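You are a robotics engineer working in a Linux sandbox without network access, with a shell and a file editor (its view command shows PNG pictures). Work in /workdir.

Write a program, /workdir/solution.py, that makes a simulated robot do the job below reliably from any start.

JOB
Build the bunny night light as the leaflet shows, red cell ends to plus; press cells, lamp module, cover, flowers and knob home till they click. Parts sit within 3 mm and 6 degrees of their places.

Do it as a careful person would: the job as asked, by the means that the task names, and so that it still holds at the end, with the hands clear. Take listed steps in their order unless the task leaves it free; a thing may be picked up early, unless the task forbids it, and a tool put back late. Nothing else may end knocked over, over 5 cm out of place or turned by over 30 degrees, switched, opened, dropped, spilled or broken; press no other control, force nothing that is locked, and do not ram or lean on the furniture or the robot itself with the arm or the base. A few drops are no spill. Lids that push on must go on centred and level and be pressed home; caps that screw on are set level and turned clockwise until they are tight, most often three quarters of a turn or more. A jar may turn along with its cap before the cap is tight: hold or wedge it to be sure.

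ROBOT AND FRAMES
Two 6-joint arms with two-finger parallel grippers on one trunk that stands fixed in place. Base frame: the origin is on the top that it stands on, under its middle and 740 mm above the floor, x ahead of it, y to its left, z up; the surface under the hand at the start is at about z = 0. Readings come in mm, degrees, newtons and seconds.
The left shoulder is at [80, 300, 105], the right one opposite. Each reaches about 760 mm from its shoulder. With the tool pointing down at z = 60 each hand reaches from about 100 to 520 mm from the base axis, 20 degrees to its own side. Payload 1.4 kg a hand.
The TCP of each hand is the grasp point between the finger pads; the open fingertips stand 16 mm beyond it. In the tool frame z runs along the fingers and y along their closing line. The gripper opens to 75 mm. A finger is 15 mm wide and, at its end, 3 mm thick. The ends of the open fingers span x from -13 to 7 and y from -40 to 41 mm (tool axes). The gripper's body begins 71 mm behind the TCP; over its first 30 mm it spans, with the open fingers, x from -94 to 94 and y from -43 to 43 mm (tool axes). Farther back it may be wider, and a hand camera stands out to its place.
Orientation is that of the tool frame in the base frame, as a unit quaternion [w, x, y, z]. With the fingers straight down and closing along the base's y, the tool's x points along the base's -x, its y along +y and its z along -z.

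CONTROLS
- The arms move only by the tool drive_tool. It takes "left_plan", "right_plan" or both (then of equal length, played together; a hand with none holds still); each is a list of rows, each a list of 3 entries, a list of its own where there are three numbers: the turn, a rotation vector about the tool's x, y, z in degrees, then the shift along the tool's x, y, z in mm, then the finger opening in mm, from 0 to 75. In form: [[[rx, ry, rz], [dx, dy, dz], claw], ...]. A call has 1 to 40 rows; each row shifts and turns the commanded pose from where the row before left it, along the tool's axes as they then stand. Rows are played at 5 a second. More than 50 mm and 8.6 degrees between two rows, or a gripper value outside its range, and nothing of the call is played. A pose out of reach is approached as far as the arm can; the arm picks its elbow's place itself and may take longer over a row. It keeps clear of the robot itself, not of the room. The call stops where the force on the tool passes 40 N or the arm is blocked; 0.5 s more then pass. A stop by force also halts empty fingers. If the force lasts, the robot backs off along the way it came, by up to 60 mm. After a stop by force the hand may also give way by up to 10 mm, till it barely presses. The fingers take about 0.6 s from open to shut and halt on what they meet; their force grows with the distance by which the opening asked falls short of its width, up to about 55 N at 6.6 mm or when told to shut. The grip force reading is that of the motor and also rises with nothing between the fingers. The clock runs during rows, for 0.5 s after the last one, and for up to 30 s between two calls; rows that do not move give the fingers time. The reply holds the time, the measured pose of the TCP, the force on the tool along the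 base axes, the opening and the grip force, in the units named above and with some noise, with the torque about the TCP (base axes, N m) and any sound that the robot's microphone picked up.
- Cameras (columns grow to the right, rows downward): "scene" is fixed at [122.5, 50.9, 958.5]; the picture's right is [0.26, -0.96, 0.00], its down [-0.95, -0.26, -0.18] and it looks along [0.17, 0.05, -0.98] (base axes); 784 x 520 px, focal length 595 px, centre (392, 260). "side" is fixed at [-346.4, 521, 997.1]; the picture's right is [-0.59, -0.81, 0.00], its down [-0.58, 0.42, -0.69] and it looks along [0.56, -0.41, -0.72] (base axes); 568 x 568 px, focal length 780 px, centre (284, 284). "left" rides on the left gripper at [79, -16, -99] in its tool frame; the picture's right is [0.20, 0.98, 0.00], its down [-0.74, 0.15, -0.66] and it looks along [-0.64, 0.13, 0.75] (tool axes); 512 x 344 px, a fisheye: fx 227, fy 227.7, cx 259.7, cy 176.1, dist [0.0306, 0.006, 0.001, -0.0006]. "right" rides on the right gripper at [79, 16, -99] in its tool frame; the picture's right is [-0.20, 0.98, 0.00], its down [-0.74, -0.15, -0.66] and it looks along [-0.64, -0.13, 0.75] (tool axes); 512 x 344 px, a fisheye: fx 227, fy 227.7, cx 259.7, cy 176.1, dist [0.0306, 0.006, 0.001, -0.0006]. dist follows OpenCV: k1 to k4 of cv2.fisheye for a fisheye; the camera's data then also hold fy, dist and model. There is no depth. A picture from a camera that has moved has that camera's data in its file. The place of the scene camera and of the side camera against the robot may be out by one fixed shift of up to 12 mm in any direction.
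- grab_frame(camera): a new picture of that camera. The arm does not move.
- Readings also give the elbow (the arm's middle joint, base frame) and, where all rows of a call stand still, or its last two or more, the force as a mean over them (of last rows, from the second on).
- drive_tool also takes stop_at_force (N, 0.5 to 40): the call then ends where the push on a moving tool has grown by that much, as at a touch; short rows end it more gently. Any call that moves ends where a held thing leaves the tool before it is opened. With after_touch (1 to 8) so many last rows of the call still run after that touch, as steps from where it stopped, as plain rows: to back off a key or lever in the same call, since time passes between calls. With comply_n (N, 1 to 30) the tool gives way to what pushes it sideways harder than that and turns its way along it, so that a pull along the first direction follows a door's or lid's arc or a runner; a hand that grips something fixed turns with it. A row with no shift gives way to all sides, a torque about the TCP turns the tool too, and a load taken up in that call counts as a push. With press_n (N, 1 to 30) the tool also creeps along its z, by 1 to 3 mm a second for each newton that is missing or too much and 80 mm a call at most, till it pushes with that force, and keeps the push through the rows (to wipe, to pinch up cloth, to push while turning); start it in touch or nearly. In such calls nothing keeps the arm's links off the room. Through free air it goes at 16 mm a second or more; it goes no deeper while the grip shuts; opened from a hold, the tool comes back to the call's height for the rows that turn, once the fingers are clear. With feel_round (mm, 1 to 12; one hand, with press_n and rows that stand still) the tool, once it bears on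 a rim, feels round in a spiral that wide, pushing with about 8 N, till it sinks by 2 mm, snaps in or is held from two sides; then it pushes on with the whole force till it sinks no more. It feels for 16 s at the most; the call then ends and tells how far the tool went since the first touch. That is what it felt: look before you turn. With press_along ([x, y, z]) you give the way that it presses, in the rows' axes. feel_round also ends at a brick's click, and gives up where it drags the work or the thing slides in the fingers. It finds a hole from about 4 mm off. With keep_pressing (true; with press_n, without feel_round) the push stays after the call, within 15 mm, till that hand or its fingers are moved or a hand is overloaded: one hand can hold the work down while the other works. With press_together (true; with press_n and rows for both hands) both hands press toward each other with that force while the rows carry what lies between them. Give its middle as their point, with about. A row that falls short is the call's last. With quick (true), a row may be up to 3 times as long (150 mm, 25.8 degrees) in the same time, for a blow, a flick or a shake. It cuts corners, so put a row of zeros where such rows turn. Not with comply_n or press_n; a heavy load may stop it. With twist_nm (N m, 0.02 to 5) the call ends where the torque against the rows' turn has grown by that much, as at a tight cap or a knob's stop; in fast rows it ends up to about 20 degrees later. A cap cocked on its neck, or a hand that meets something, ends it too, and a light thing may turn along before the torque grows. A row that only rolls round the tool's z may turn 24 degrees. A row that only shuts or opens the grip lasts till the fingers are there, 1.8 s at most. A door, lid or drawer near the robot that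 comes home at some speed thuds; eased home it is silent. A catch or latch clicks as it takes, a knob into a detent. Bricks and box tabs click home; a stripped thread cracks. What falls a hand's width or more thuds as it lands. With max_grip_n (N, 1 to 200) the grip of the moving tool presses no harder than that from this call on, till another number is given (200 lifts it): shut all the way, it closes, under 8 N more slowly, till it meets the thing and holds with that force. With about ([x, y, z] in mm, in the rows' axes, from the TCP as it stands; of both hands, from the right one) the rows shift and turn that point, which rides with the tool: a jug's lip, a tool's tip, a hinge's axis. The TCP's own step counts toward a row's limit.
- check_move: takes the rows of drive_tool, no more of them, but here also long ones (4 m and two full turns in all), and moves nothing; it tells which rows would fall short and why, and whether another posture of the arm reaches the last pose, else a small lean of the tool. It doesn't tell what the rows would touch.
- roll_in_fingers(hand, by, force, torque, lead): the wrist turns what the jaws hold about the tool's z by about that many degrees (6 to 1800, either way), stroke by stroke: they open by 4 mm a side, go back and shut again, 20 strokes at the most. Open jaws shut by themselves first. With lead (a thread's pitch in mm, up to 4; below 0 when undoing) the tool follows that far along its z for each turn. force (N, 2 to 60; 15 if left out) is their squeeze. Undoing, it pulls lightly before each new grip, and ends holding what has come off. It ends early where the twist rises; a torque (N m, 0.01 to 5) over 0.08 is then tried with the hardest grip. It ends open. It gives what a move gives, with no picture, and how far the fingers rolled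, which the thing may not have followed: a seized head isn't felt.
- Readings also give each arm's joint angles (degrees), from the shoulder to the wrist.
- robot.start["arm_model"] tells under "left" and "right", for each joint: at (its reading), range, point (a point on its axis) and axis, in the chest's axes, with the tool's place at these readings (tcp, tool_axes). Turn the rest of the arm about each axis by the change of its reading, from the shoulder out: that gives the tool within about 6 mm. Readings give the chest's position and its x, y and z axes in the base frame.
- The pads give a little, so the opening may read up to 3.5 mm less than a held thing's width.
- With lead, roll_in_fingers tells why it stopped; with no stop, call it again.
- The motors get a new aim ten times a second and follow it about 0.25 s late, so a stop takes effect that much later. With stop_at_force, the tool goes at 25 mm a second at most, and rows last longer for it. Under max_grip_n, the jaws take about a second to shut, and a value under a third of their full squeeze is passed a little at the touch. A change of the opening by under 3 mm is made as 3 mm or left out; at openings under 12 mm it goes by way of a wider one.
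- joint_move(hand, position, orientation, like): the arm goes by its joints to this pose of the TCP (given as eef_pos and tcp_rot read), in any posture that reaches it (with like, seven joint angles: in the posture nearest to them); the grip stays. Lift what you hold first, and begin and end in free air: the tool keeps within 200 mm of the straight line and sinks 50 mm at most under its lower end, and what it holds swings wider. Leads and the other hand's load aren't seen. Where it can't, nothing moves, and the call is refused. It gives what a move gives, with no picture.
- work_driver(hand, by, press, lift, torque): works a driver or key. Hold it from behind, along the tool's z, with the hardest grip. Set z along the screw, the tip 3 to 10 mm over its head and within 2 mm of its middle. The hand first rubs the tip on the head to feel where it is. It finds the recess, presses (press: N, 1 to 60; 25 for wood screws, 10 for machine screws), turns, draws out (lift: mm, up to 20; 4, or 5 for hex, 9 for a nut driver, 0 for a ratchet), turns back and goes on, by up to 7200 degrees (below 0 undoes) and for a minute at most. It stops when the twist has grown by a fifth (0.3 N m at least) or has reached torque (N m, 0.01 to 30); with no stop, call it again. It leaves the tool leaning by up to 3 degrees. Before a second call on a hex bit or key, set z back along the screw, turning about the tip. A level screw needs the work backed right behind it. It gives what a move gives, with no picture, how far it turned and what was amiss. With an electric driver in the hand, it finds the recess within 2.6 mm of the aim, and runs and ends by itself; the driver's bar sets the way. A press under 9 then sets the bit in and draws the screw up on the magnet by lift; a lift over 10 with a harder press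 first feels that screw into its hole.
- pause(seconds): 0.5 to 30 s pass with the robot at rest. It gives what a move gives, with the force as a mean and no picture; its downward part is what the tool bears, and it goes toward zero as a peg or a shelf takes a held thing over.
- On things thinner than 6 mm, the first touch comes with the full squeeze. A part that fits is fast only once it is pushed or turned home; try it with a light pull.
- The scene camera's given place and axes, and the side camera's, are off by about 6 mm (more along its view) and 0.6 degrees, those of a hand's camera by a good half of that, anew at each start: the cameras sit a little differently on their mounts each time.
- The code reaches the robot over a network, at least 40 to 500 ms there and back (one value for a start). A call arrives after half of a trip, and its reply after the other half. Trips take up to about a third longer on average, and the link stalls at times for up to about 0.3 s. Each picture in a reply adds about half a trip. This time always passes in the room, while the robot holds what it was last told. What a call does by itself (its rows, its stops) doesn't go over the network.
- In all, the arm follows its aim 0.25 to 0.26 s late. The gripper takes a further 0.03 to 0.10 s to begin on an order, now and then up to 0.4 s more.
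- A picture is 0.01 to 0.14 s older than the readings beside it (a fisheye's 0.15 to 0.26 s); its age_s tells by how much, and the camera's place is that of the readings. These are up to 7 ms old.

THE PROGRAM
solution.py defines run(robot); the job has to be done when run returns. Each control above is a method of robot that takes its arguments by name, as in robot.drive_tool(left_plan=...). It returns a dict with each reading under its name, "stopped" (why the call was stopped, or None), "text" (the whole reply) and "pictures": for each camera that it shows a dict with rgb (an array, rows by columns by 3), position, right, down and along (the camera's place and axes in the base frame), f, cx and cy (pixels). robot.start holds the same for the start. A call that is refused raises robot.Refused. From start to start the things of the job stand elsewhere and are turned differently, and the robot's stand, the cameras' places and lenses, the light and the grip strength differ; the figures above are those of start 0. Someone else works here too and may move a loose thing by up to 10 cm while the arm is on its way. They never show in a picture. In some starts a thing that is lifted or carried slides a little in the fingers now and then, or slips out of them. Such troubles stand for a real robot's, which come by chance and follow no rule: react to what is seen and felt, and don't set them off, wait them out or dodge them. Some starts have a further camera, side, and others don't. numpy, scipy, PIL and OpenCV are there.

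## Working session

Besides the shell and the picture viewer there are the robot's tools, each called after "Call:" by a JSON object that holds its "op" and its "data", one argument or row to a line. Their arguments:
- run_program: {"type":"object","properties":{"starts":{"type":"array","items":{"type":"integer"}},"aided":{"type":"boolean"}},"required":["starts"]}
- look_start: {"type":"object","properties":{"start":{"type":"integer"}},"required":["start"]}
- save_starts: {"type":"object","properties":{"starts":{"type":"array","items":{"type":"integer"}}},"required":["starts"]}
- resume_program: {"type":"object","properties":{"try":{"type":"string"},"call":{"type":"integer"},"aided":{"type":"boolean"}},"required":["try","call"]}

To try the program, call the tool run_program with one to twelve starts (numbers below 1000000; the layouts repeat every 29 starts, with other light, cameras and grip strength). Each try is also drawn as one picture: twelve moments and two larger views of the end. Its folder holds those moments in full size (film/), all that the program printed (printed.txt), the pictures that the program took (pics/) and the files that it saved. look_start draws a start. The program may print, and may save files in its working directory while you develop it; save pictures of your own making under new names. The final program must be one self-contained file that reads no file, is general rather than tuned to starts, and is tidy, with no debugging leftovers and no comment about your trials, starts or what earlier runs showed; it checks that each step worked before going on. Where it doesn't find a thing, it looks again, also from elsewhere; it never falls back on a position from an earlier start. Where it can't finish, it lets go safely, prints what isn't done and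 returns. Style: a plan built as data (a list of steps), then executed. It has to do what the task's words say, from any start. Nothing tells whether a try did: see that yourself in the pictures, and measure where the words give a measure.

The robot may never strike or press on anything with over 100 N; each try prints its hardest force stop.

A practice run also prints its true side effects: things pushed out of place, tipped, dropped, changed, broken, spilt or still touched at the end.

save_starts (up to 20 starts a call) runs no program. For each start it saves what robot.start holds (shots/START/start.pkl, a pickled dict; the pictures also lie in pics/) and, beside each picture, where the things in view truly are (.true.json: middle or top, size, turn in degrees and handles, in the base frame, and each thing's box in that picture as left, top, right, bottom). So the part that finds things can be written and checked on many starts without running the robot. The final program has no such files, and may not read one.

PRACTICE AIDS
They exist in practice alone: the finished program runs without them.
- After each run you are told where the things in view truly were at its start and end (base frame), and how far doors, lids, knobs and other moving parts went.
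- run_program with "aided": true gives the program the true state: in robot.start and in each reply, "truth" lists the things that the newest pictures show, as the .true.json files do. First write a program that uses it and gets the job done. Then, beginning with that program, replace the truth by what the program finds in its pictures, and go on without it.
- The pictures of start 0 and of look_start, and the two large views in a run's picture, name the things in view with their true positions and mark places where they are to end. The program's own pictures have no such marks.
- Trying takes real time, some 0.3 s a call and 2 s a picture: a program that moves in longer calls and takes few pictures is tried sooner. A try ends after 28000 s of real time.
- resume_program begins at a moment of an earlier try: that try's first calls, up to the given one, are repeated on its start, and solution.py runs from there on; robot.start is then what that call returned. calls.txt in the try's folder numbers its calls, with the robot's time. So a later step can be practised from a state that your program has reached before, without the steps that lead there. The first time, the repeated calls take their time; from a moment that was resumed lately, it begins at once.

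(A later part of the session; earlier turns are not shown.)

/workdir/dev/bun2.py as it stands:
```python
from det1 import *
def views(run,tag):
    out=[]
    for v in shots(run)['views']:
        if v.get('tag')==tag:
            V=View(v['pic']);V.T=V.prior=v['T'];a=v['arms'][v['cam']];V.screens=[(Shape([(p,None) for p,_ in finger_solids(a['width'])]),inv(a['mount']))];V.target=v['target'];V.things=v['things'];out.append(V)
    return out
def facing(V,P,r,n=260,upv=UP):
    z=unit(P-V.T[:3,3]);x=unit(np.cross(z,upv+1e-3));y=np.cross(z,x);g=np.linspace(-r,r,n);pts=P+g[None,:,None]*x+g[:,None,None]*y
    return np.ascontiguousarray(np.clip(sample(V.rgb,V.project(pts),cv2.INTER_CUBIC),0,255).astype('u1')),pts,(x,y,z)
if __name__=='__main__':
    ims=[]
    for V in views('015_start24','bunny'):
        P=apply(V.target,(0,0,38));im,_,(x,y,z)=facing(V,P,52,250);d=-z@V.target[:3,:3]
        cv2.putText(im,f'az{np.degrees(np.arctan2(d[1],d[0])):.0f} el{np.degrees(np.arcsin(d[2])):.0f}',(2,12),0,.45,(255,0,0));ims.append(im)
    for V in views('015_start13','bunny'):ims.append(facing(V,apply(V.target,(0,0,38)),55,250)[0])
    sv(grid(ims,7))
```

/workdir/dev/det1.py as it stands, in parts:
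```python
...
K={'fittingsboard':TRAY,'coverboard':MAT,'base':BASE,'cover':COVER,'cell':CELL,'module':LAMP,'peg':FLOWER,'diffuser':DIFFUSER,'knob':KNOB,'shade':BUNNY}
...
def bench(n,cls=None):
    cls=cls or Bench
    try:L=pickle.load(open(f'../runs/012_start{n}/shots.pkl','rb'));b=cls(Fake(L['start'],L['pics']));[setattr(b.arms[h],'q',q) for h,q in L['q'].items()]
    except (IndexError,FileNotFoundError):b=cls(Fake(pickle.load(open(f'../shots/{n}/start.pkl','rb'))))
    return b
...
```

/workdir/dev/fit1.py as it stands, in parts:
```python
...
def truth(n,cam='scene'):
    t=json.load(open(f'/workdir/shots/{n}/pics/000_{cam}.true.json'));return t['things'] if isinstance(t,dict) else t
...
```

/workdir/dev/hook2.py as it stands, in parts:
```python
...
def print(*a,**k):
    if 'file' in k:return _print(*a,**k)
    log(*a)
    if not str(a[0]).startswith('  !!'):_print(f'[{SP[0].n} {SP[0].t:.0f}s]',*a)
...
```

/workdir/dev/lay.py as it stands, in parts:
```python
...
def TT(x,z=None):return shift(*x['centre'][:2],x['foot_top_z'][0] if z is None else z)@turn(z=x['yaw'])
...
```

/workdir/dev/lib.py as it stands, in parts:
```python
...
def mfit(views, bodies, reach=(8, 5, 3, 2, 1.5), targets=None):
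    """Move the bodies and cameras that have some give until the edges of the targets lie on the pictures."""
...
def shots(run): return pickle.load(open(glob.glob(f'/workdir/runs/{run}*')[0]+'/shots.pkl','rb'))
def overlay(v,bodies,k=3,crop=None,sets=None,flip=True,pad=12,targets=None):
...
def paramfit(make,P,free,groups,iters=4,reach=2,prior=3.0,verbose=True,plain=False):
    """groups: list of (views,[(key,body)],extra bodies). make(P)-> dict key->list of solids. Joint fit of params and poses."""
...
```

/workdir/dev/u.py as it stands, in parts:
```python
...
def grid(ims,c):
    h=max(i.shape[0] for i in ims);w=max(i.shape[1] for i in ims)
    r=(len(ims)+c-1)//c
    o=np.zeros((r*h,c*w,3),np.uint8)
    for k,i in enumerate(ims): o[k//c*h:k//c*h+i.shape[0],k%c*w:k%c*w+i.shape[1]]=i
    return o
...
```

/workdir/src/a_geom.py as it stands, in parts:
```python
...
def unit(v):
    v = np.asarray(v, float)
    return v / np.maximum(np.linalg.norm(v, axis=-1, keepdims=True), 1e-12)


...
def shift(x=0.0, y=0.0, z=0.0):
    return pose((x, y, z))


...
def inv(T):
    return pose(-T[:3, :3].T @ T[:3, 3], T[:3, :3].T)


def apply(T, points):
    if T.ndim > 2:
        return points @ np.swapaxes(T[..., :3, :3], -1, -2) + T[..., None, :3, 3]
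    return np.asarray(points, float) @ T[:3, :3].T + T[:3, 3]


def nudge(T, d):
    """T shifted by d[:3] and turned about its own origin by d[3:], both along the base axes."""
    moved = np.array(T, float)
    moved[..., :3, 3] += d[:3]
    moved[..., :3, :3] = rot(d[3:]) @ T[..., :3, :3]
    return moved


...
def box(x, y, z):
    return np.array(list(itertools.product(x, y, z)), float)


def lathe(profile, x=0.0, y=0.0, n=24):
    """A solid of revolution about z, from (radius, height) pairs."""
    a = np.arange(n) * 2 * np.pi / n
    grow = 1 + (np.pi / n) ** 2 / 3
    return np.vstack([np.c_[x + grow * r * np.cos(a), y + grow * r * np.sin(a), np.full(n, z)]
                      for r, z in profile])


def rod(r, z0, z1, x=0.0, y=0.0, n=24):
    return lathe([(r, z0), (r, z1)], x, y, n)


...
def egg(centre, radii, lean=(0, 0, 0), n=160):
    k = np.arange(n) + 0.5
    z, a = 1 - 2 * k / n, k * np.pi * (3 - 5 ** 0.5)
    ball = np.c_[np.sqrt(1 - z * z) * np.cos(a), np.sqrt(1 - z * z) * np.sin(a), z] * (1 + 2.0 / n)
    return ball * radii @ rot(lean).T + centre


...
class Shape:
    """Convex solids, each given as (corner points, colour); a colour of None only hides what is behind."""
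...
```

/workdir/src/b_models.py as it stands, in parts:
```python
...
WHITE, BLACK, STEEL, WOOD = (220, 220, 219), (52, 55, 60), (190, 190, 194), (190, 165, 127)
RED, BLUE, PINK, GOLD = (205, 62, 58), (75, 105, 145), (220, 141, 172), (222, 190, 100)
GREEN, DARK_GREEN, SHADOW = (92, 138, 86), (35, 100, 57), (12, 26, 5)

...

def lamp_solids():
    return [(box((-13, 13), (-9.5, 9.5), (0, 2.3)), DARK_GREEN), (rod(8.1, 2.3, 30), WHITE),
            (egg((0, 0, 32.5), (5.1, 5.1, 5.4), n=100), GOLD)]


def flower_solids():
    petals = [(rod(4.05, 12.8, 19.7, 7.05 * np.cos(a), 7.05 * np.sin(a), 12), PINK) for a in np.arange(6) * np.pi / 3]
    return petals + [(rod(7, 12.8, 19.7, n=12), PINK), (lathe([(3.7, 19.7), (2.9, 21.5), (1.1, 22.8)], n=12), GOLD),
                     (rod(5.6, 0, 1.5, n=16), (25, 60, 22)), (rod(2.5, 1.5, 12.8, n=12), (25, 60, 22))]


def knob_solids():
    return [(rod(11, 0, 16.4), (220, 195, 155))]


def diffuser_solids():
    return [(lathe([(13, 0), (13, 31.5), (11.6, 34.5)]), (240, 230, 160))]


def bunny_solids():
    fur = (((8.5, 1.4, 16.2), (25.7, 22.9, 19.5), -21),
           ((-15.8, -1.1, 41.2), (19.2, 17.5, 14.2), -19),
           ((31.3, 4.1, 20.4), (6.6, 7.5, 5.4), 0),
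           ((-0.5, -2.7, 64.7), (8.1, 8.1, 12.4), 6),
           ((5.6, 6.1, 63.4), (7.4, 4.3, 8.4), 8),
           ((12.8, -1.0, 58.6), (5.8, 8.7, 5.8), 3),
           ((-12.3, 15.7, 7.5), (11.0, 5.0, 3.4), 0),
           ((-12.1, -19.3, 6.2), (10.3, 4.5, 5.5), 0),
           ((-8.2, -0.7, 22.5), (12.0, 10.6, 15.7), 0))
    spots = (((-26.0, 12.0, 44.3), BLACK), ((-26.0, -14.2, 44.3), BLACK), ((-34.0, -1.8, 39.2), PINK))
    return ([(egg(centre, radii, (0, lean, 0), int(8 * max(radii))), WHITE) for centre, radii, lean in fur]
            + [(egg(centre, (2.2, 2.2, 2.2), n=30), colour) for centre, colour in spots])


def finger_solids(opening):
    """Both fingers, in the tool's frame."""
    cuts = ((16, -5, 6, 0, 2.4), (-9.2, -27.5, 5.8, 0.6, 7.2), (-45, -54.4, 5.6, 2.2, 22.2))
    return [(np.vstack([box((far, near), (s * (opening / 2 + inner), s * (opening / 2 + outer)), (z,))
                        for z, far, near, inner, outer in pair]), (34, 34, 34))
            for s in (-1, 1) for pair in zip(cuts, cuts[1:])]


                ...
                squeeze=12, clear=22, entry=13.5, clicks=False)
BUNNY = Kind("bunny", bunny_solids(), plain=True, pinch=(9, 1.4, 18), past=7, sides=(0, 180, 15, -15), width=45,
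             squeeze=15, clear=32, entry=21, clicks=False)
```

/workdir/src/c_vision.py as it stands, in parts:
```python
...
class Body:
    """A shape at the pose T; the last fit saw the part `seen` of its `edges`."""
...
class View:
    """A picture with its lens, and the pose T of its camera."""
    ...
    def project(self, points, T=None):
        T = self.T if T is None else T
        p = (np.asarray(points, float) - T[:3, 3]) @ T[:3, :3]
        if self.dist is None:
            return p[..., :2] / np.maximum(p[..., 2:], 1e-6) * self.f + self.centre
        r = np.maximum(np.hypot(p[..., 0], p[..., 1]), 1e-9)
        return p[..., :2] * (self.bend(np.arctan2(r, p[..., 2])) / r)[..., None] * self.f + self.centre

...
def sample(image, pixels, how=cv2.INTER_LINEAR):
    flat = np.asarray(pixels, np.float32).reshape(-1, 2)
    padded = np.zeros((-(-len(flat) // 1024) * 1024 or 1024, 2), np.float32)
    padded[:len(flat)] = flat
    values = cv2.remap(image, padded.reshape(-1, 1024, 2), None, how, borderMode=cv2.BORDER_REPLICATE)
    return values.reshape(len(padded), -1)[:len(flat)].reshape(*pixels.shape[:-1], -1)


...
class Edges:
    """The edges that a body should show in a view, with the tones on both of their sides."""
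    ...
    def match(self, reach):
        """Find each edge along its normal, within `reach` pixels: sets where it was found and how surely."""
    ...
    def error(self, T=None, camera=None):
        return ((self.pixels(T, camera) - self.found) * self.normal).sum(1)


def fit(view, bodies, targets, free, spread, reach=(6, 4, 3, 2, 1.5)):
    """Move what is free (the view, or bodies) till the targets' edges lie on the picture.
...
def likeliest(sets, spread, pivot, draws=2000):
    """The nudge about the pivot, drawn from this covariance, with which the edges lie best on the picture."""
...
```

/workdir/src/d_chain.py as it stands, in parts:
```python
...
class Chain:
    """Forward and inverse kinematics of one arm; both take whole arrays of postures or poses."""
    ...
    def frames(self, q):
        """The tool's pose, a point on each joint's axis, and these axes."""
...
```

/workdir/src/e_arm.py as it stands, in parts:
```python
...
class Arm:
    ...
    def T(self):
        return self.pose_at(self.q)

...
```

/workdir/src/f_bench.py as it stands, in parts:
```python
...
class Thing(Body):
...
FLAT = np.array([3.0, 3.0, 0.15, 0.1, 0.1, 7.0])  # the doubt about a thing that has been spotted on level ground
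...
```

View /workdir/dev/v.png

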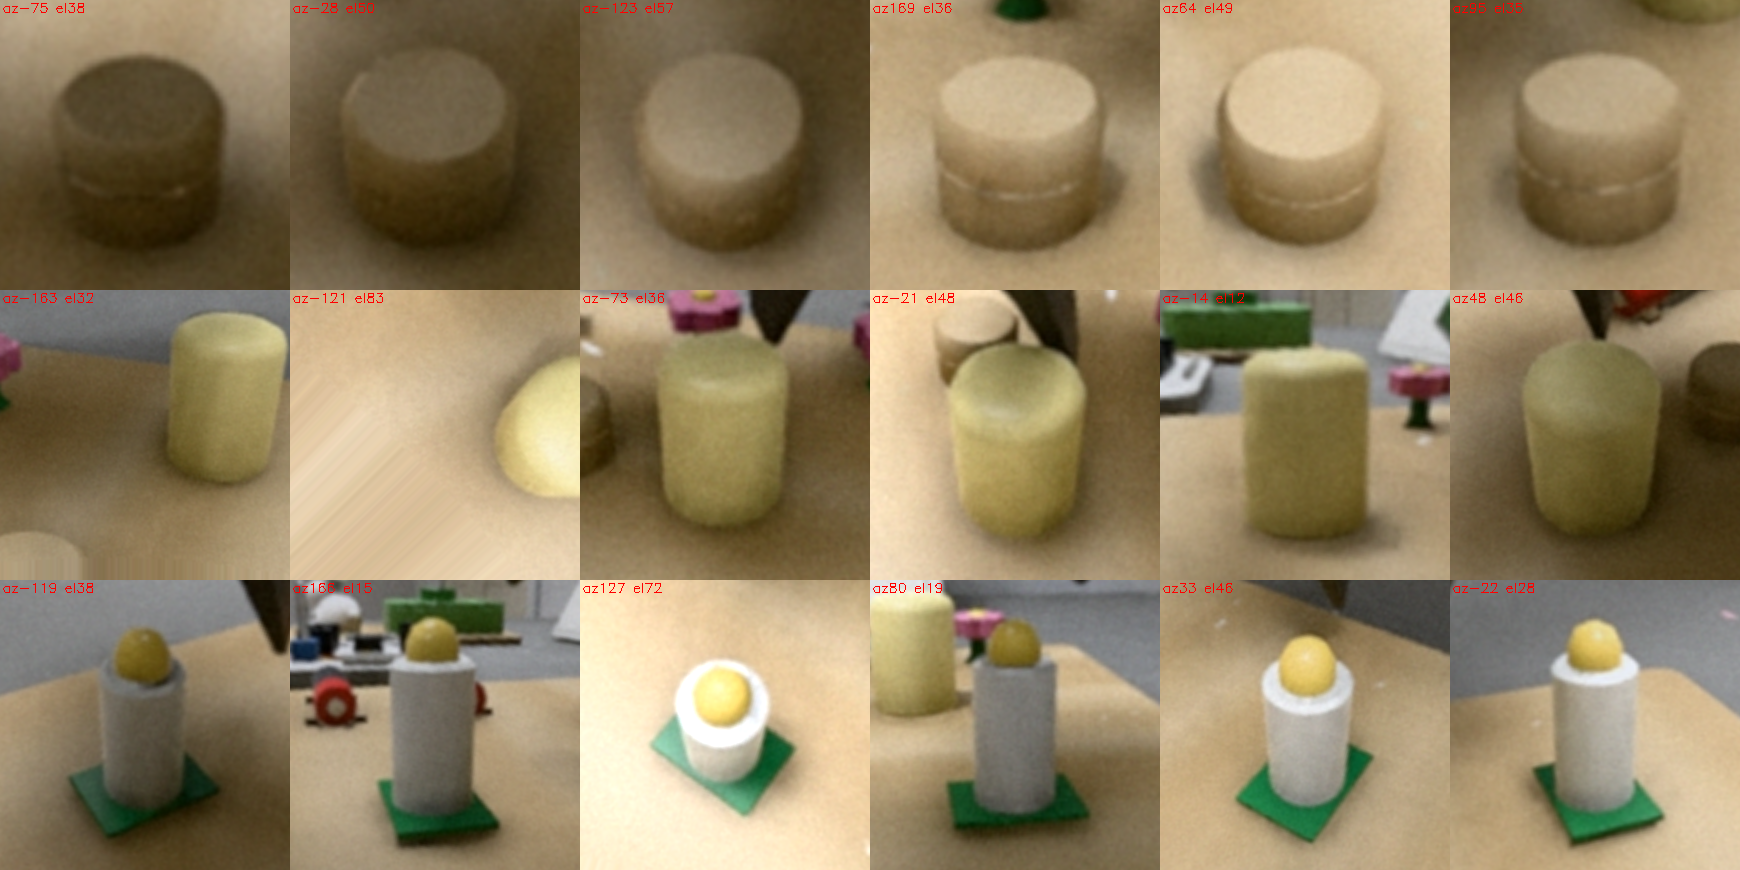

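```bash
cd /workdir/dev && cat > kn1.py <<'E'
from bun2 import *
S=shots('015_start24')['views']
V=views('015_start24','knob')+views('015_start24','diffuser')[2:]+views('015_start24','lamp module')
P=dict(kr=11.,kz=14.5,kr2=9.7,kz2=17.,dr=13.,dz=31.5,dr2=11.6,dz2=34.5,lr=8.1,lz=30.,br=5.1,bz=32.5,bh=5.4,px=13.,py=9.5,pz=2.3,fr=4.05,fd=7.05,f0=12.8,f1=19.7)
def make(P):
    pet=[(rod(P['fr'],P['f0'],P['f1'],P['fd']*np.cos(a),P['fd']*np.sin(a),12),PINK) for a in np.arange(6)*np.pi/3]
    return {'knob':[(lathe([(P['kr'],0),(P['kr'],P['kz']),(P['kr2'],P['kz2'])]),(220,195,155))],
     'diffuser':[(lathe([(P['dr'],0),(P['dr'],P['dz']),(P['dr2'],P['dz2'])]),(215,205,125))],
     'lamp module':[(box((-P['px'],P['px']),(-P['py'],P['py']),(0,P['pz'])),DARK_GREEN),(rod(P['lr'],P['pz'],P['lz']),WHITE),(egg((0,0,P['bz']),(P['br'],P['br'],P['bh']),n=100),GOLD)],
     'flower':pet+[(rod(7,P['f0'],P['f1'],n=12),PINK)]+flower_solids()[7:]}
sol=make(P);N={k.name:k for k in K.values()}
def tray(v):return [T for n,T,*_ in v.things if n=='fittings board'][0]
kb=[];ex=[]
for n,T,*_ in V[-1].things+[('lamp module',V[-1].target)]:
    if n=='diffuser':
        t=truth(24);x=[t for v in S[-8:] for t in v['truth'] if t['name']=='yellow diffuser'][-1];T=shift(*(np.array(x['centre'][:2])-t['diffuser'][0]['centre'][:2]))@T
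    if n in sol:kb.append((n,Body(Shape(sol[n]),T,[2,2,.05,.05,.05,5 if N[n].period else .01])))
    else:ex.append(Body(Thing(N[n]).shape,T))
for v in V:v.T=v.prior=tray(V[-1])@inv(tray(v))@v.T;v.give=np.array([.3,.3,.3,.1,.1,.1])
paramfit(make,P,[k for k in P if k[0]!='d'],[(V,[x for x in kb if x[0]!='diffuser'],ex)],iters=6,reach=2,prior=1.,verbose=False)
paramfit(make,P,[k for k in P if k[0]=='d'],[(V[6:],[x for x in kb if x[0]=='diffuser'],ex+[b for n,b in kb if n!='diffuser'])],iters=6,reach=2,prior=1.,plain=True,verbose=False)
print([(n,round(b.seen,2)) for n,b in kb])
al=[b for n,b in kb]+ex;g=dict(kb)
sv(grid([cv2.resize(overlay(v,al,6,targets=[g[n]]),(280,280),interpolation=cv2.INTER_AREA) for n,vs in(('knob',V[:6]),('diffuser',V[6:10]),('lamp module',V[10:12])) for v in vs],6))
for n in('knob','diffuser'):
  for v in V[:6] if n=='knob' else V[6:10]:
    b=g[n];c=apply(inv(b.T),v.T[:3,3]);d=unit(c*(1,1,0))
    print(n,[sample(v.rgb,v.project(apply(b.T,np.array([p])))).round()[0] for p in((0,0,17 if n=='knob' else 35),d*(11 if n=='knob' else 13)+(0,0,12),d*11+(0,0,3),d*20)])
E
python kn1.py
```

```text
kr=10.84(0.05), kz=13.35(0.44), kr2=9.60(0.03), kz2=16.73(0.07), lr=8.07(0.03), lz=29.62(0.08), br=4.95(0.04), bz=32.43(0.13), bh=5.95(0.16), px=12.94(0.06), py=9.33(0.04), pz=2.55(0.09), fr=4.38(0.05), fd=6.72(0.06), f0=12.26(0.06), f1=19.31(0.04)
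dr=12.75(0.07), dz=31.76(0.49), dr2=11.21(0.20), dz2=34.52(0.17)
[('flower', np.float64(0.71)), ('flower', np.float64(0.69)), ('flower', np.float64(0.7)), ('knob', np.float64(0.55)), ('diffuser', np.float64(0.44)), ('lamp module', np.float64(0.71))]
knob [array([87., 72., 47.], dtype=float32), array([63., 46., 13.], dtype=float32), array([46., 32.,  4.], dtype=float32), array([87., 70., 42.], dtype=float32)]
knob [array([112.,  98.,  73.], dtype=float32), array([63., 45., 11.], dtype=float32), array([45., 31.,  4.], dtype=float32), array([98., 82., 55.], dtype=float32)]
knob [array([138., 123.,  95.], dtype=float32), array([95., 75., 40.], dtype=float32), array([74., 55., 20.], dtype=float32), array([147., 128.,  98.], dtype=float32)]
knob [array([201., 182., 146.], dtype=float32), array([143., 116.,  78.], dtype=float32), array([103.,  83.,  46.], dtype=float32), array([193., 170., 129.], dtype=float32)]
knob [array([226., 202., 166.], dtype=float32), array([146., 122.,  81.], dtype=float32), array([107.,  86.,  46.], dtype=float32), array([218., 196., 164.], dtype=float32)]
knob [array([187., 169., 137.], dtype=float32), array([131., 109.,  70.], dtype=float32), array([100.,  81.,  46.], dtype=float32), array([176., 152., 116.], dtype=float32)]
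diffuser [array([154., 144.,  95.], dtype=float32), array([141., 125.,  70.], dtype=float32), array([83., 68., 24.], dtype=float32), array([126., 104.,  66.], dtype=float32)]
diffuser [array([148., 136.,  85.], dtype=float32), array([146., 125.,  62.], dtype=float32), array([128., 110.,  50.], dtype=float32), array([170., 149., 113.], dtype=float32)]
diffuser [array([207., 202., 160.], dtype=float32), array([113.,  97.,  47.], dtype=float32), array([98., 81., 33.], dtype=float32), array([133., 114.,  82.], dtype=float32)]
diffuser [array([136., 127.,  82.], dtype=float32), array([85., 70., 25.], dtype=float32), array([71., 59., 15.], dtype=float32), array([85., 70., 37.], dtype=float32)]
```

View /workdir/dev/v.png

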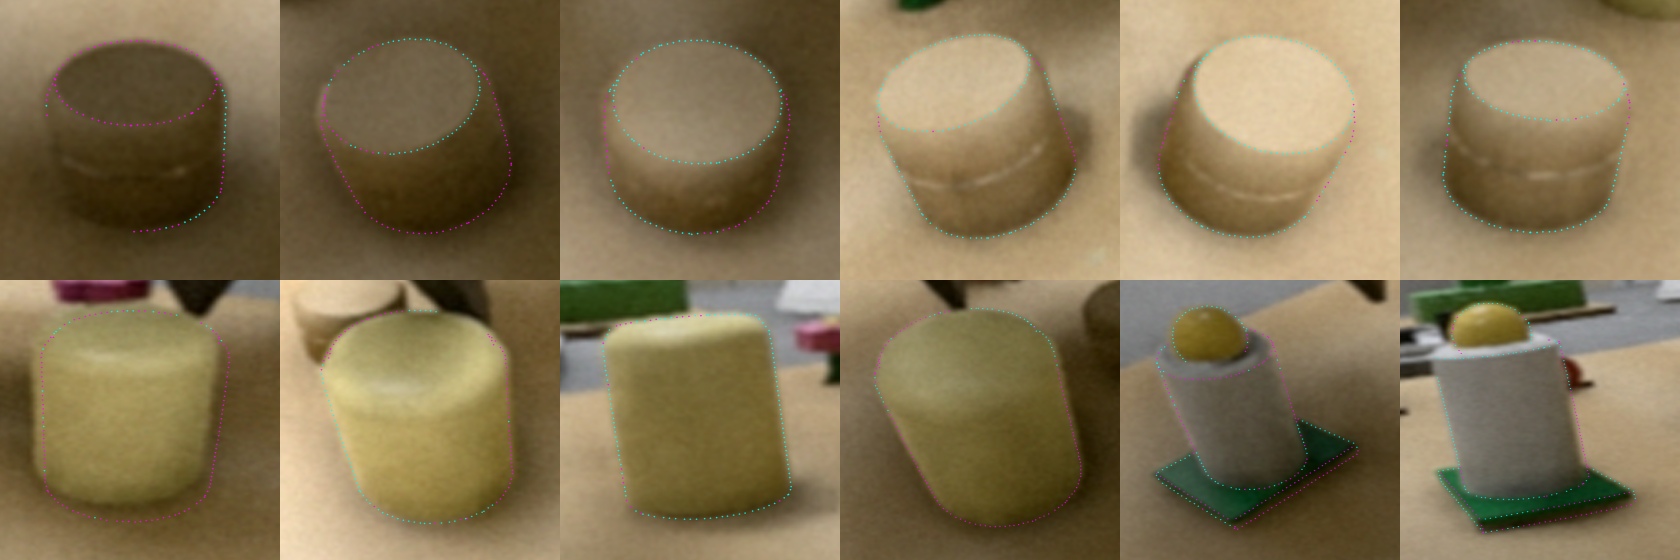

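```bash
cd /workdir && python - <<'E'
import re
p='src/b_models.py';s=open(p).read()
a=s.index('def lamp_solids');b=s.index('def finger_solids')
s=s[:a]+'''def lamp_solids():
    return [(box((-13, 13), (-9.4, 9.4), (0, 2.4)), DARK_GREEN), (rod(8.1, 2.4, 29.8), WHITE),
            (egg((0, 0, 32.5), (5.0, 5.0, 5.7), n=100), GOLD)]


def flower_solids():
    petals = [(rod(4.2, 12.5, 19.5, 6.9 * np.cos(a), 6.9 * np.sin(a), 12), PINK) for a in np.arange(6) * np.pi / 3]
    return petals + [(rod(7, 12.5, 19.5, n=12), PINK), (lathe([(3.7, 19.5), (2.9, 21.4), (1.1, 22.7)], n=12), GOLD),
                     (rod(5.6, 0, 1.5, n=16), STALK), (rod(2.5, 1.5, 12.5, n=12), STALK)]


def knob_solids():
    return [(lathe([(10.9, 0), (10.9, 13.4), (9.6, 16.7)]), (210, 188, 150))]


def diffuser_solids():
    return [(lathe([(12.9, 0), (12.9, 31.7), (11.3, 34.5)]), (215, 205, 130))]


def bunny_solids():
    """Its origin is the middle of the hollow in its sole."""
    body = np.vstack([egg((-3.3, 0.1, 13.1), (28.6, 22.2, 25.3), (-4, -27, 13), 200),
                      lathe([(1, 0)]) * (22.2, 18.2, 1) + (-2.7, 0, 0)])
    limbs = (((-26.1, -0.6, 39.4), (19.6, 17.9, 16.3), (0, -14, 4)),  # head
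             ((19.9, 3.3, 17.6), (7.9, 8.0, 8.1), (0, 0, 0)),  # tail
             ((-11.2, -2.9, 62.2), (8.6, 6.5, 15.1), (1, -1, 9)),  # ears
             ((-6.5, 5.8, 58.8), (5.2, 8.4, 9.2), (7, 32, -23)),
             ((0.9, 2.2, 61.2), (7.6, 11.6, 2.0), (0, 34, 33)),
             ((-21.1, 13.3, 5.1), (13.2, 8.2, 8.3), (-2, -7, -8)),  # feet
             ((-20.1, -13.8, 4.2), (14.7, 9.2, 8.7), (-15, -2, 14)),
             ((-27.5, 7.1, 18.5), (8.0, 4.4, 4.4), (0, 0, 0)),  # paws
             ((-28.7, -10.0, 17.0), (7.4, 3.4, 5.0), (0, 0, 0)))
    fur = [body] + [egg(*limb, int(8 * max(limb[1]))) for limb in limbs]
    spots = (((-37.0, 12.5, 43.5), 2.5, (25, 25, 25)), ((-37.2, -13.7, 43.5), 2.5, (25, 25, 25)),
             ((-45.7, -1.1, 38.9), 2.0, (205, 95, 115)))
    return ([(np.maximum(points, (-np.inf, -np.inf, 0)), (200, 200, 200)) for points in fur]
            + [(egg(centre, radius, n=30), colour) for centre, radius, colour in spots])


'''+s[b:]
s=s.replace('GREEN, DARK_GREEN, SHADOW = (92, 138, 86), (35, 100, 57), (12, 26, 5)','GREEN, DARK_GREEN, STALK, SHADOW = (92, 138, 86), (35, 100, 57), (25, 60, 22), (12, 26, 5)')
s=s.replace('pinch=(9, 1.4, 18), past=7','pinch=(-2, 0.2, 16), past=7')
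open(p,'w').write(s)
E
cd dev && cat > thr.py <<'E'
from bun2 import *
N={k.name:k for k in K.values()};TH={n:Thing(k) for n,k in N.items()}
V=views('015_start24','knob')+views('015_start24','diffuser')[3:]+views('015_start24','lamp module')+views('015_start24','bunny')[::2]
rng=np.random.default_rng(0);R={}
def stat(v,b,al):
    fit(v,al,[b],[b],np.diag(FLAT*.5)**2,(4,3,2,1.5));e=Edges(v,b,al,3)
    if len(e.points)<20:return
    e.match(1.5);ok=np.abs(e.error())<1;return [(ok&(e.weight>t)).mean() for t in(.08,.05,.03,.02)]
t=truth(24)
for k,v in enumerate(V):
    al=[]
    for n,T,*_ in v.things+[({0:'knob',1:'diffuser',2:'lamp module',3:'bunny'}[int(k>5)+(k>8)+(k>14)],v.target)]:
        if n=='diffuser' and 5<k<15:T=shift(*(np.array([t for w in shots('015_start24')['views'][-8:] for t in w['truth'] if t['name']=='yellow diffuser'][-1]['centre'][:2])-t['diffuser'][0]['centre'][:2]))@T
        if n=='bunny':T=pickle.load(open('bun5.pkl','rb'))[1]@shift(8.7,1.8)
        b=Body(TH[n].shape,T);b.n=n;al.append(b)
    for b in al:
        T=b.T;s=stat(v,b,al)
        if s is None or 'board' in b.n:continue
        R.setdefault((b.n,'there'),[]).append(s)
        for _ in range(3):
            a=rng.uniform(0,7);r=rng.uniform(15,40);b.T=b.prior=shift(r*np.cos(a),r*np.sin(a))@T;s=stat(v,b,al)
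            if s:R.setdefault((b.n,'gone'),[]).append(s)
        b.T=T
for k,s in sorted(R.items()):print(k,len(s),*[np.percentile(s,p,0) for p in((0,15,50) if k[1]=='there' else (100,90,50))])
E
python thr.py
```

```text
('base', 'gone') 41 [0.46 0.5  0.61 0.75] [0.33 0.36 0.42 0.43] [0.19 0.23 0.28 0.31]
('base', 'there') 14 [0.68 0.7  0.71 0.71] [0.73 0.73 0.73 0.73] [0.77 0.78 0.78 0.78]
('bunny', 'gone') 48 [0.35 0.44 0.54 0.65] [0.22 0.33 0.43 0.47] [0.07 0.12 0.2  0.3 ]
('bunny', 'there') 16 [0.49 0.55 0.56 0.56] [0.53 0.57 0.6  0.61] [0.61 0.65 0.7  0.72]
('cell', 'gone') 50 [0.16 0.2  0.26 0.29] [0.11 0.12 0.18 0.2 ] [0.01 0.03 0.04 0.06]
('cell', 'there') 19 [0.48 0.59 0.67 0.69] [0.59 0.68 0.75 0.77] [0.71 0.79 0.79 0.79]
('cover', 'gone') 57 [0.78 0.78 0.78 0.78] [0.49 0.53 0.57 0.59] [0.1  0.12 0.17 0.22]
('cover', 'there') 20 [0.05 0.05 0.05 0.29] [0.57 0.61 0.64 0.68] [0.81 0.82 0.83 0.84]
('diffuser', 'gone') 41 [0.26 0.28 0.39 0.43] [0.16 0.19 0.29 0.35] [0.03 0.09 0.16 0.25]
('diffuser', 'there') 15 [0.24 0.25 0.35 0.4 ] [0.34 0.4  0.44 0.47] [0.64 0.71 0.71 0.71]
('flower', 'gone') 117 [0.61 0.61 0.64 0.67] [0.16 0.2  0.26 0.31] [0.02 0.04 0.07 0.13]
('flower', 'there') 42 [0.03 0.03 0.03 0.05] [0.57 0.62 0.62 0.63] [0.74 0.78 0.78 0.79]
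('knob', 'gone') 30 [0.42 0.46 0.5  0.5 ] [0.2  0.22 0.24 0.3 ] [0.05 0.07 0.13 0.15]
('knob', 'there') 12 [0.17 0.31 0.4  0.43] [0.31 0.4  0.46 0.49] [0.74 0.75 0.77 0.79]
('lamp module', 'gone') 37 [0.11 0.12 0.21 0.28] [0.08 0.1  0.12 0.16] [0.02 0.04 0.07 0.09]
('lamp module', 'there') 15 [0.45 0.56 0.61 0.64] [0.56 0.67 0.7  0.7 ] [0.75 0.81 0.83 0.85]
```

```bash
cd /workdir && grep -v "look#\|find" runs/014_start0/log.txt | cut -c1-175 | head -75
```

```text
  3    9.2   scene#0 
  3    9.2 PICK right effort 3 tool [ 0. -0. -1.] cell [ 337.  -114.9   15.8] yaw -86.5 tilt 0.0 TRUE [343.0, -115.0, 16.0] yaw -87.0 tilt 0 z [9.0, 23.0]
 15   45.0   picked w 13.0 grip err [ 0.1  0.  -0.5 -0.1 -0.1  0.3]
 15   45.0 INSERT base [303.6  30.4  29. ] yaw -90.7 tilt 0.0 TRUE [306.0, 31.0, 29.0] yaw -91.0 tilt 0 z [0.0, 58.0]
 23   64.0   rest -3.3 off [-0.2  0.2  4.7] ang [ 0.2 -0.   0.2] F [-0.4, -0.7, -0.2] w 13.0
 24   67.5   !! 24 67.5 ['heard: snap']
 24   67.5   press True off [-0.6 -0.2 -2.5] ang [0.3 0.2 0.1] F [-1.3, -0.6, 11.3] w 12.8
 25   70.5   rest -0.8 off [-0.5  0.4 -0.8] ang [ 0.3 -0.1  0.2] F [1.3, 1.5, 3.6] w 12.8
 28   73.5 DONE cell [333.6  30.1  25.1] yaw -90.8 tilt 0.1 TRUE [337.0, 30.0, 25.0] yaw -91.0 tilt 1 z [18.0, 32.0] | base [302.6  30.6  29. ] yaw -90.8 tilt 0.1 TRUE [306.0,
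 28   73.5 PICK right effort 3 tool [ 0. -0. -1.] cell [ 294.7 -117.5   15.9] yaw -86.4 tilt 0.0 TRUE [297.0, -118.0, 16.0] yaw -86.0 tilt 0 z [9.0, 23.0]
 34   84.5   picked w 13.0 grip err [-0.2  0.   0.5 -0.   0.1  0. ]
 34   84.5 INSERT base [302.7  30.6  29. ] yaw -90.7 tilt 0.1 TRUE [306.0, 30.0, 29.0] yaw -91.0 tilt 0 z [0.0, 58.0]
 46  110.8   rest -3.2 off [-0.6 -0.8  4.8] ang [0.1 0.2 0.4] F [-0.3, 1.2, 0.5] w 13.0
 47  114.0   !! 47 114.0 ['heard: snap']
 47  114.0   press True off [-1.3 -1.1 -2.6] ang [0.3 0.2 0.4] F [-1.2, -1.7, 10.7] w 13.0
 48  116.9   rest -1.5 off [-1.1 -0.7 -1.5] ang [0.1 0.2 0.4] F [-0.3, -1.0, -0.1] w 13.0
 51  119.4 DONE cell [271.3  30.8  25.1] yaw -90.5 tilt 0.0 TRUE [275.0, 31.0, 25.0] yaw -91.0 tilt 1 z [18.0, 32.0] | base [302.2  30.6  29.1] yaw -90.5 tilt 0.0 TRUE [306.0,
 51  119.4 PICK right effort 0 tool [ 0.  0. -1.] lamp module [ 316.2 -211.4   28. ] yaw 93.2 tilt 0.0 TRUE [319.0, -211.0, 25.0] yaw -87.0 tilt 0 z [2.0, 48.0]
 58  136.0   picked w 14.3 grip err [-0.1 -0.1  1.1  0.2 -0.1 -0.3]
 58  136.0 INSERT base [302.3  30.8  29.1] yaw -90.4 tilt 0.0 TRUE [306.0, 31.0, 29.0] yaw -91.0 tilt 0 z [0.0, 58.0]
 70  166.0   rest -1.4 off [-1.3 -0.7  5.6] ang [ 0.3  0.2 -0. ] F [-0.6, -0.2, 0.3] w 14.3
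 72  171.5   !! 72 171.5 ['heard: snap']
 72  171.5   press True off [-1.5 -2.5 -2.9] ang [0.1 0.7 0.1] F [-0.9, 0.5, 19.3] w 14.3
 73  174.9   rest -0.4 off [-1.4 -0.7 -0.4] ang [0.3 0.2 0.1] F [0.1, 1.1, 2.4] w 14.3
 76  177.6 DONE lamp module [302.1  31.3  42.6] yaw -90.5 tilt 0.1 TRUE [306.0, 31.0, 39.0] yaw 89.0 tilt 0 z [16.0, 62.0] | base [302.1  31.2  30.8] yaw -90.5 tilt 0.1 TRUE [
 76  177.6 PICK left effort 6 tool [ 0.  0. -1.] cover [376.1 248.   31.8] yaw -89.0 tilt 0.1 TRUE [381.0, 245.0, 32.0] yaw -89.0 tilt 0 z [9.0, 55.0]
 85  200.5   picked w 38.3 grip err [ 0.3 -0.   0.3  0.   0.1  0. ]
 85  200.5 INSERT base [302.9  31.   30.8] yaw -90.7 tilt 0.1 TRUE [306.0, 31.0, 29.0] yaw -91.0 tilt 0 z [0.0, 58.0]
101  240.1   rest -4.4 off [-0.5  0.   2.6] ang [0.4 0.2 0. ] F [0.5, -0.6, -1.1] w 38.3
103  244.6   !! 103 244.6 ['heard: snap']
103  244.6   press True off [-0.6  0.  -2.7] ang [ 0.5 -0.2 -0.1] F [-0.9, 0.8, 18.0] w 38.3
104  247.9   rest 0.1 off [ 0.6 -0.2  0.1] ang [ 0.  -0.2 -0.1] F [0.5, 1.2, 1.3] w 38.3
107  250.4 DONE cover [303.2  31.   36.8] yaw -90.9 tilt 0.1 TRUE [306.0, 31.0, 37.0] yaw -91.0 tilt 0 z [14.0, 60.0] | base [303.2  31.   30.8] yaw -90.9 tilt 0.1 TRUE [306.0
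107  250.4 PICK right effort 6 tool [ 0. -0. -1.] flower [ 454.4 -213.3   20.4] yaw 34.0 tilt 0.0 TRUE [457.0, -213.0, 16.0] yaw -87.0 tilt 0 z [3.0, 29.0]
115  273.3   picked w 20.5 grip err [ 0.6  0.   1.3 -0.1  0.2 -0.2]
115  273.3 INSERT base [303.2  31.   30.8] yaw -90.8 tilt 0.1 TRUE [306.0, 31.0, 29.0] yaw -91.0 tilt 0 z [0.0, 58.0]
128  305.2   rest -0.2 off [0.3 0.3 5.8] ang [-0.1  0.2 -0. ] F [1.2, 2.0, 3.4] w 20.5
129  308.7   !! 129 308.7 ['heard: snap']
129  308.7   press True off [ 0.5 -0.  -0.3] ang [-0.2 -0.2  0. ] F [-0.7, -1.1, 12.6] w 20.5
130  312.1   rest 1.5 off [0.6 0.8 1.5] ang [ 0.  -0.1 -0.1] F [0.0, -1.1, 1.7] w 20.5
133  314.6 DONE flower [268.1  83.2  57.3] yaw -90.9 tilt 0.1 TRUE [271.0, 83.0, 53.0] yaw 147.0 tilt 4 z [39.0, 67.0] | base [303.4  30.7  34.5] yaw -90.9 tilt 0.1 TRUE [306.
133  314.6 PICK right effort 3 tool [ 0.  0. -1.] flower [ 451.8 -158.7   20.4] yaw 34.0 tilt 0.0 TRUE [455.0, -158.0, 16.0] yaw -87.0 tilt 0 z [3.0, 29.0]
140  329.4   picked w 21.1 grip err [-0.1 -0.   0.4  0.1 -0.  -0.2]
140  329.4 INSERT base [303.5  30.7  34.5] yaw -90.8 tilt 0.1 TRUE [306.0, 31.0, 29.0] yaw -91.0 tilt 0 z [0.0, 58.0]
156  367.0   rest -1.0 off [ 1.  -1.1  5. ] ang [-0.2  0.1 -0.1] F [-2.2, -1.8, -0.7] w 20.9
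157  370.2   !! 157 370.2 ['heard: snap']
157  370.2   press True off [ 0.6 -0.6 -0.8] ang [-0.1  0.3  0. ] F [-0.3, -1.2, 12.7] w 20.9
158  373.1   rest 0.3 off [ 0.4 -0.6  0.3] ang [ 0.1 -0.  -0.1] F [-0.3, -1.5, 3.1] w 20.9
161  375.4 DONE flower [260.6  50.5  57.4] yaw -150.8 tilt 0.1 TRUE [263.0, 51.0, 53.0] yaw 88.0 tilt 2 z [39.0, 67.0] | base [303.5  30.8  34.5] yaw -90.8 tilt 0.1 TRUE [306.
161  375.4 PICK right effort 1 tool [ 0. -0. -1.] flower [ 448.3 -103.5   20.4] yaw 33.6 tilt 0.0 TRUE [451.0, -103.0, 16.0] yaw -87.0 tilt 0 z [3.0, 29.0]
167  387.1   picked w 20.9 grip err [-0.1  0.   0.5 -0.  -0.1  0. ]
167  387.1 INSERT base [303.5  30.8  34.5] yaw -90.9 tilt 0.1 TRUE [306.0, 31.0, 29.0] yaw -91.0 tilt 0 z [0.0, 58.0]
178  411.6   rest 0.1 off [0.2 0.2 6.1] ang [ 0.1 -0.1  0. ] F [-0.5, 0.4, 2.0] w 20.9
179  414.2   !! 179 414.2 ['heard: snap']
179  414.2   press True off [-0.4  1.1 -0.4] ang [ 0.1  0.2 -0. ] F [1.0, 0.0, 13.4] w 20.9
180  417.1   rest 0.6 off [0.1 0.1 0.6] ang [ 0.3  0.1 -0. ] F [0.1, -1.1, 0.1] w 20.9
183  419.6 DONE flower [260.1  17.8  57.5] yaw 29.0 tilt 0.1 TRUE [263.0, 18.0, 53.0] yaw -91.0 tilt 0 z [40.0, 66.0] | base [303.5  31.   34.5] yaw -91.0 tilt 0.1 TRUE [306.0
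183  419.6 PICK right effort 0 tool [-0.  0. -1.] knob [ 395.1 -147.2   17.2] yaw 2.0 tilt 0.0 TRUE [397.0, -146.0, 18.0] yaw -87.0 tilt 0 z [9.0, 26.0]
185  426.1 knob: the knob is not where it was
189  434.9   scene#48 fitt100 cove100 base93 diff82 bunn90
189  434.9 PICK right effort 0 tool [-0.  0. -1.] knob [ 322.9 -192.7   17.2] yaw 0.9 tilt 0.0 TRUE [325.0, -192.0, 18.0] yaw -23.0 tilt 0 z [9.0, 26.0]
195  448.5   picked w 20.7 grip err [-0.1 -0.1  1.2  0.3  0.1 -0.8]
195  448.5 INSERT base [303.5  31.1  34.5] yaw -91.0 tilt 0.1 TRUE [306.0, 31.0, 29.0] yaw -91.0 tilt 0 z [0.0, 58.0]
203  466.3   rest -1.6 off [-0.6 -2.9  9.4] ang [-0.8 -0.  -0.1] F [1.8, 0.8, 3.8] w 20.7
206  472.7   press False off [-2.9 -5.2 -3.5] ang [-1.8  0.2  0.2] F [1.7, -0.6, 27.9] w 20.7
214  490.0   rest -3.4 off [ 0.  -2.4  7.6] ang [-0.6 -0.1 -0.1] F [0.9, -0.2, 2.3] w 20.7
217  496.4   press False off [-2.5 -3.3 -0.1] ang [-1.1 -0.1 -0.1] F [0.7, -0.2, 28.6] w 20.7
225  515.0   rest -4.5 off [ 1.1 -3.9  6.5] ang [-1.  -0.  -0.3] F [1.0, 0.8, 0.8] w 20.7
228  521.4   press False off [-1.2 -5.6 -5.1] ang [-1.9 -0.2  0.2] F [-1.2, 0.4, 25.8] w 20.7
234  535.2   rest -3.3 off [-1.7 -1.4  7.7] ang [-0.6  0.   0.1] F [1.0, 0.6, 0.7] w 20.7
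237  541.5   press False off [-3.9 -3.3 -0.2] ang [-1.4  0.2  0.2] F [-0.6, 0.3, 28.5] w 20.7
243  555.2   rest -3.9 off [-0.3 -0.8  7.2] ang [-0.7 -0.   0.3] F [0.2, -0.2, 0.3] w 20.7
246  561.6   press False off [-2.5 -3.4 -0.2] ang [-1.3  0.   0.3] F [-0.8, 0.4, 28.8] w 20.7
260  591.3   rest -3.9 off [-1.5 -3.3  7.1] ang [-0.8 -0.   0.3] F [0.7, -0.1, 1.7] w 20.7
263  597.6   press False off [-3.7 -5.3 -0.3] ang [-1.6  0.1  0.1] F [0.3, -1.0, 28.4] w 20.7
```

```bash
cd /workdir/dev && cat > t.py <<'E'
from lay import *
A={}
for n in range(29):
    for k,v in truth(n).items():
        for x in v:A.setdefault(x['name'],[]).append(x['centre']+[x['yaw']]+x['size'])
for k,v in A.items():print(k,len(v),np.min(v,0)[:4],np.max(v,0)[:4],v[0][4:])
st=pickle.load(open('../shots/0/start.pkl','rb'));C=Chain(st,'left');T,p,a=C.frames(C.home);print(apply(inv(T),p).round(),C.range.T)
E
python t.py; cat ../runs/014_start0/printed.txt
```

```text
night light base 29 [ 239.  -67.   29. -166.] [378. 151.  29. 171.] [150.0, 120.0, 58.0]
yellow diffuser 29 [ 174. -335.   27. -126.] [397. -97.  27. -79.] [26.0, 26.0, 35.0]
hollow bunny shade 29 [ 157.   65.   19. -154.] [415. 369.  47. 174.] [75.0, 45.0, 77.0]
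battery cell 58 [ 173. -232.   16. -128.] [355.  -2.  16. -80.] [50.0, 14.0, 14.0]
lamp module 29 [ 126. -324.   25. -128.] [ 333. -100.   25.  -80.] [26.0, 19.0, 46.0]
green lamp cover 29 [ 288.  128.   30. -180.] [514. 488.  32. 136.] [148.0, 118.0, 46.0]
wooden dimmer knob 29 [ 228. -271.   18. -128.] [407. -31.  18. -80.] [22.0, 22.0, 17.0]
pink flower peg 87 [ 228. -346.   16. -128.] [470.  16.  16. -80.] [22.0, 22.0, 26.0]
night light cover board 29 [ 290.  131.    5. -131.] [477. 380.   5. -72.] [190.0, 240.0, 9.0]
night light fittings board 29 [ 198. -289.    6. -128.] [385. -53.   6. -80.] [200.0, 220.0, 12.0]
night light leaflet 29 [ 533. -161.  133. -126.] [674. 252. 133. -78.] [420.0, 193.0, 265.0]
[[ 337.    5.   48.]
 [ 317.    5.    7.]
 [ 208.    2. -233.]
 [ -44.   -1. -240.]
 [ -83.   -0. -166.]
 [ -44.    0. -131.]] [[-148.  -88.    2.  -88.    2. -118.]
 [ 173.  118.  175.   88.  178.  118.]]
[185 426s] knob: the knob is not where it was
[264 600s] knob: the knob would not go home
[285 650s] diffuser: row 14 steps farther than a row can; nothing moved
[285 650s] diffuser: row 1 steps farther than a row can; nothing moved
[315 725s] bunny: the bunny is not where it was
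[326 748s] bunny: the base is not where it was
[410 929s] bunny: the bunny would not go home
[491 1103s] bunny: the bunny would not go home
[560 1255s] The night light is built.
```

View /workdir/shots/19/pics/000_scene.png

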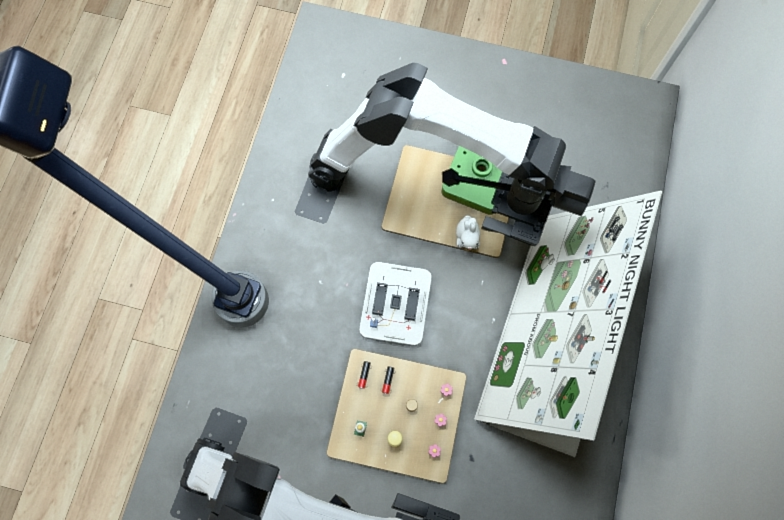

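```bash
cd /workdir/dev && cat > lf1.py <<'E'
from det1 import *
P=dict(w=210.,y0=-96.5,y1=30.,h=265.)
def make(P):return dict(l=[(np.vstack([box((-P['w'],P['w']),(P['y0'],P['y0']+1),(0,)),box((-P['w'],P['w']),(P['y1'],P['y1']+1),(P['h'],))]),WHITE)])
G=[];ims=[]
for n in(5,8,11,17,21,22):
    t=truth(n);b=bench(n);vs=[];ex=[Body(Thing(K[k]).shape,TT(t[k][0],0),[.3,.3,.01,.01,.01,.3]) for k in('fittingsboard','coverboard','base')]
    for c in b.cameras:
        v=View(b.robot.pics[c],[9,9,10,.5,.5,.5]);v.T=nudge(v.T,-likeliest([Edges(v,e,ex) for e in ex],np.diag(v.give)**2,v.T[:3,3],5000));mfit([v],ex,(4,3,2));v.prior=v.T;v.give=v.give/6;vs.append(v)
    G.append((vs,[('l',Body(Shape(make(P)['l']),TT(t['leaflet'][0],0)))],ex))
paramfit(make,P,list(P),G,iters=8,reach=7,prior=5,plain=True,verbose=False);paramfit(make,P,list(P),G,iters=4,reach=3,prior=5,plain=True,verbose=False)
for vs,kb,ex in G[:3]:
    for v in vs:ims.append(cv2.resize(overlay(v,[kb[0][1]],2,pad=50),(400,400),interpolation=cv2.INTER_AREA))
print([g[1][0][1].seen for g in G]);sv(grid(ims[:4],4))
E
python lf1.py
```

```text
w=210.89(0.10), y0=-95.41(0.68), y1=44.21(0.65), h=249.00(0.26)
w=211.11(0.10), y0=-94.71(0.68), y1=46.28(0.65), h=247.40(0.26)
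[np.float64(0.46854460093896716), np.float64(0.7274678111587983), np.float64(0.7386934673366834), np.float64(0.947986577181208), np.float64(0.7279635258358662), np.float64(0.6915708812260536)]
```

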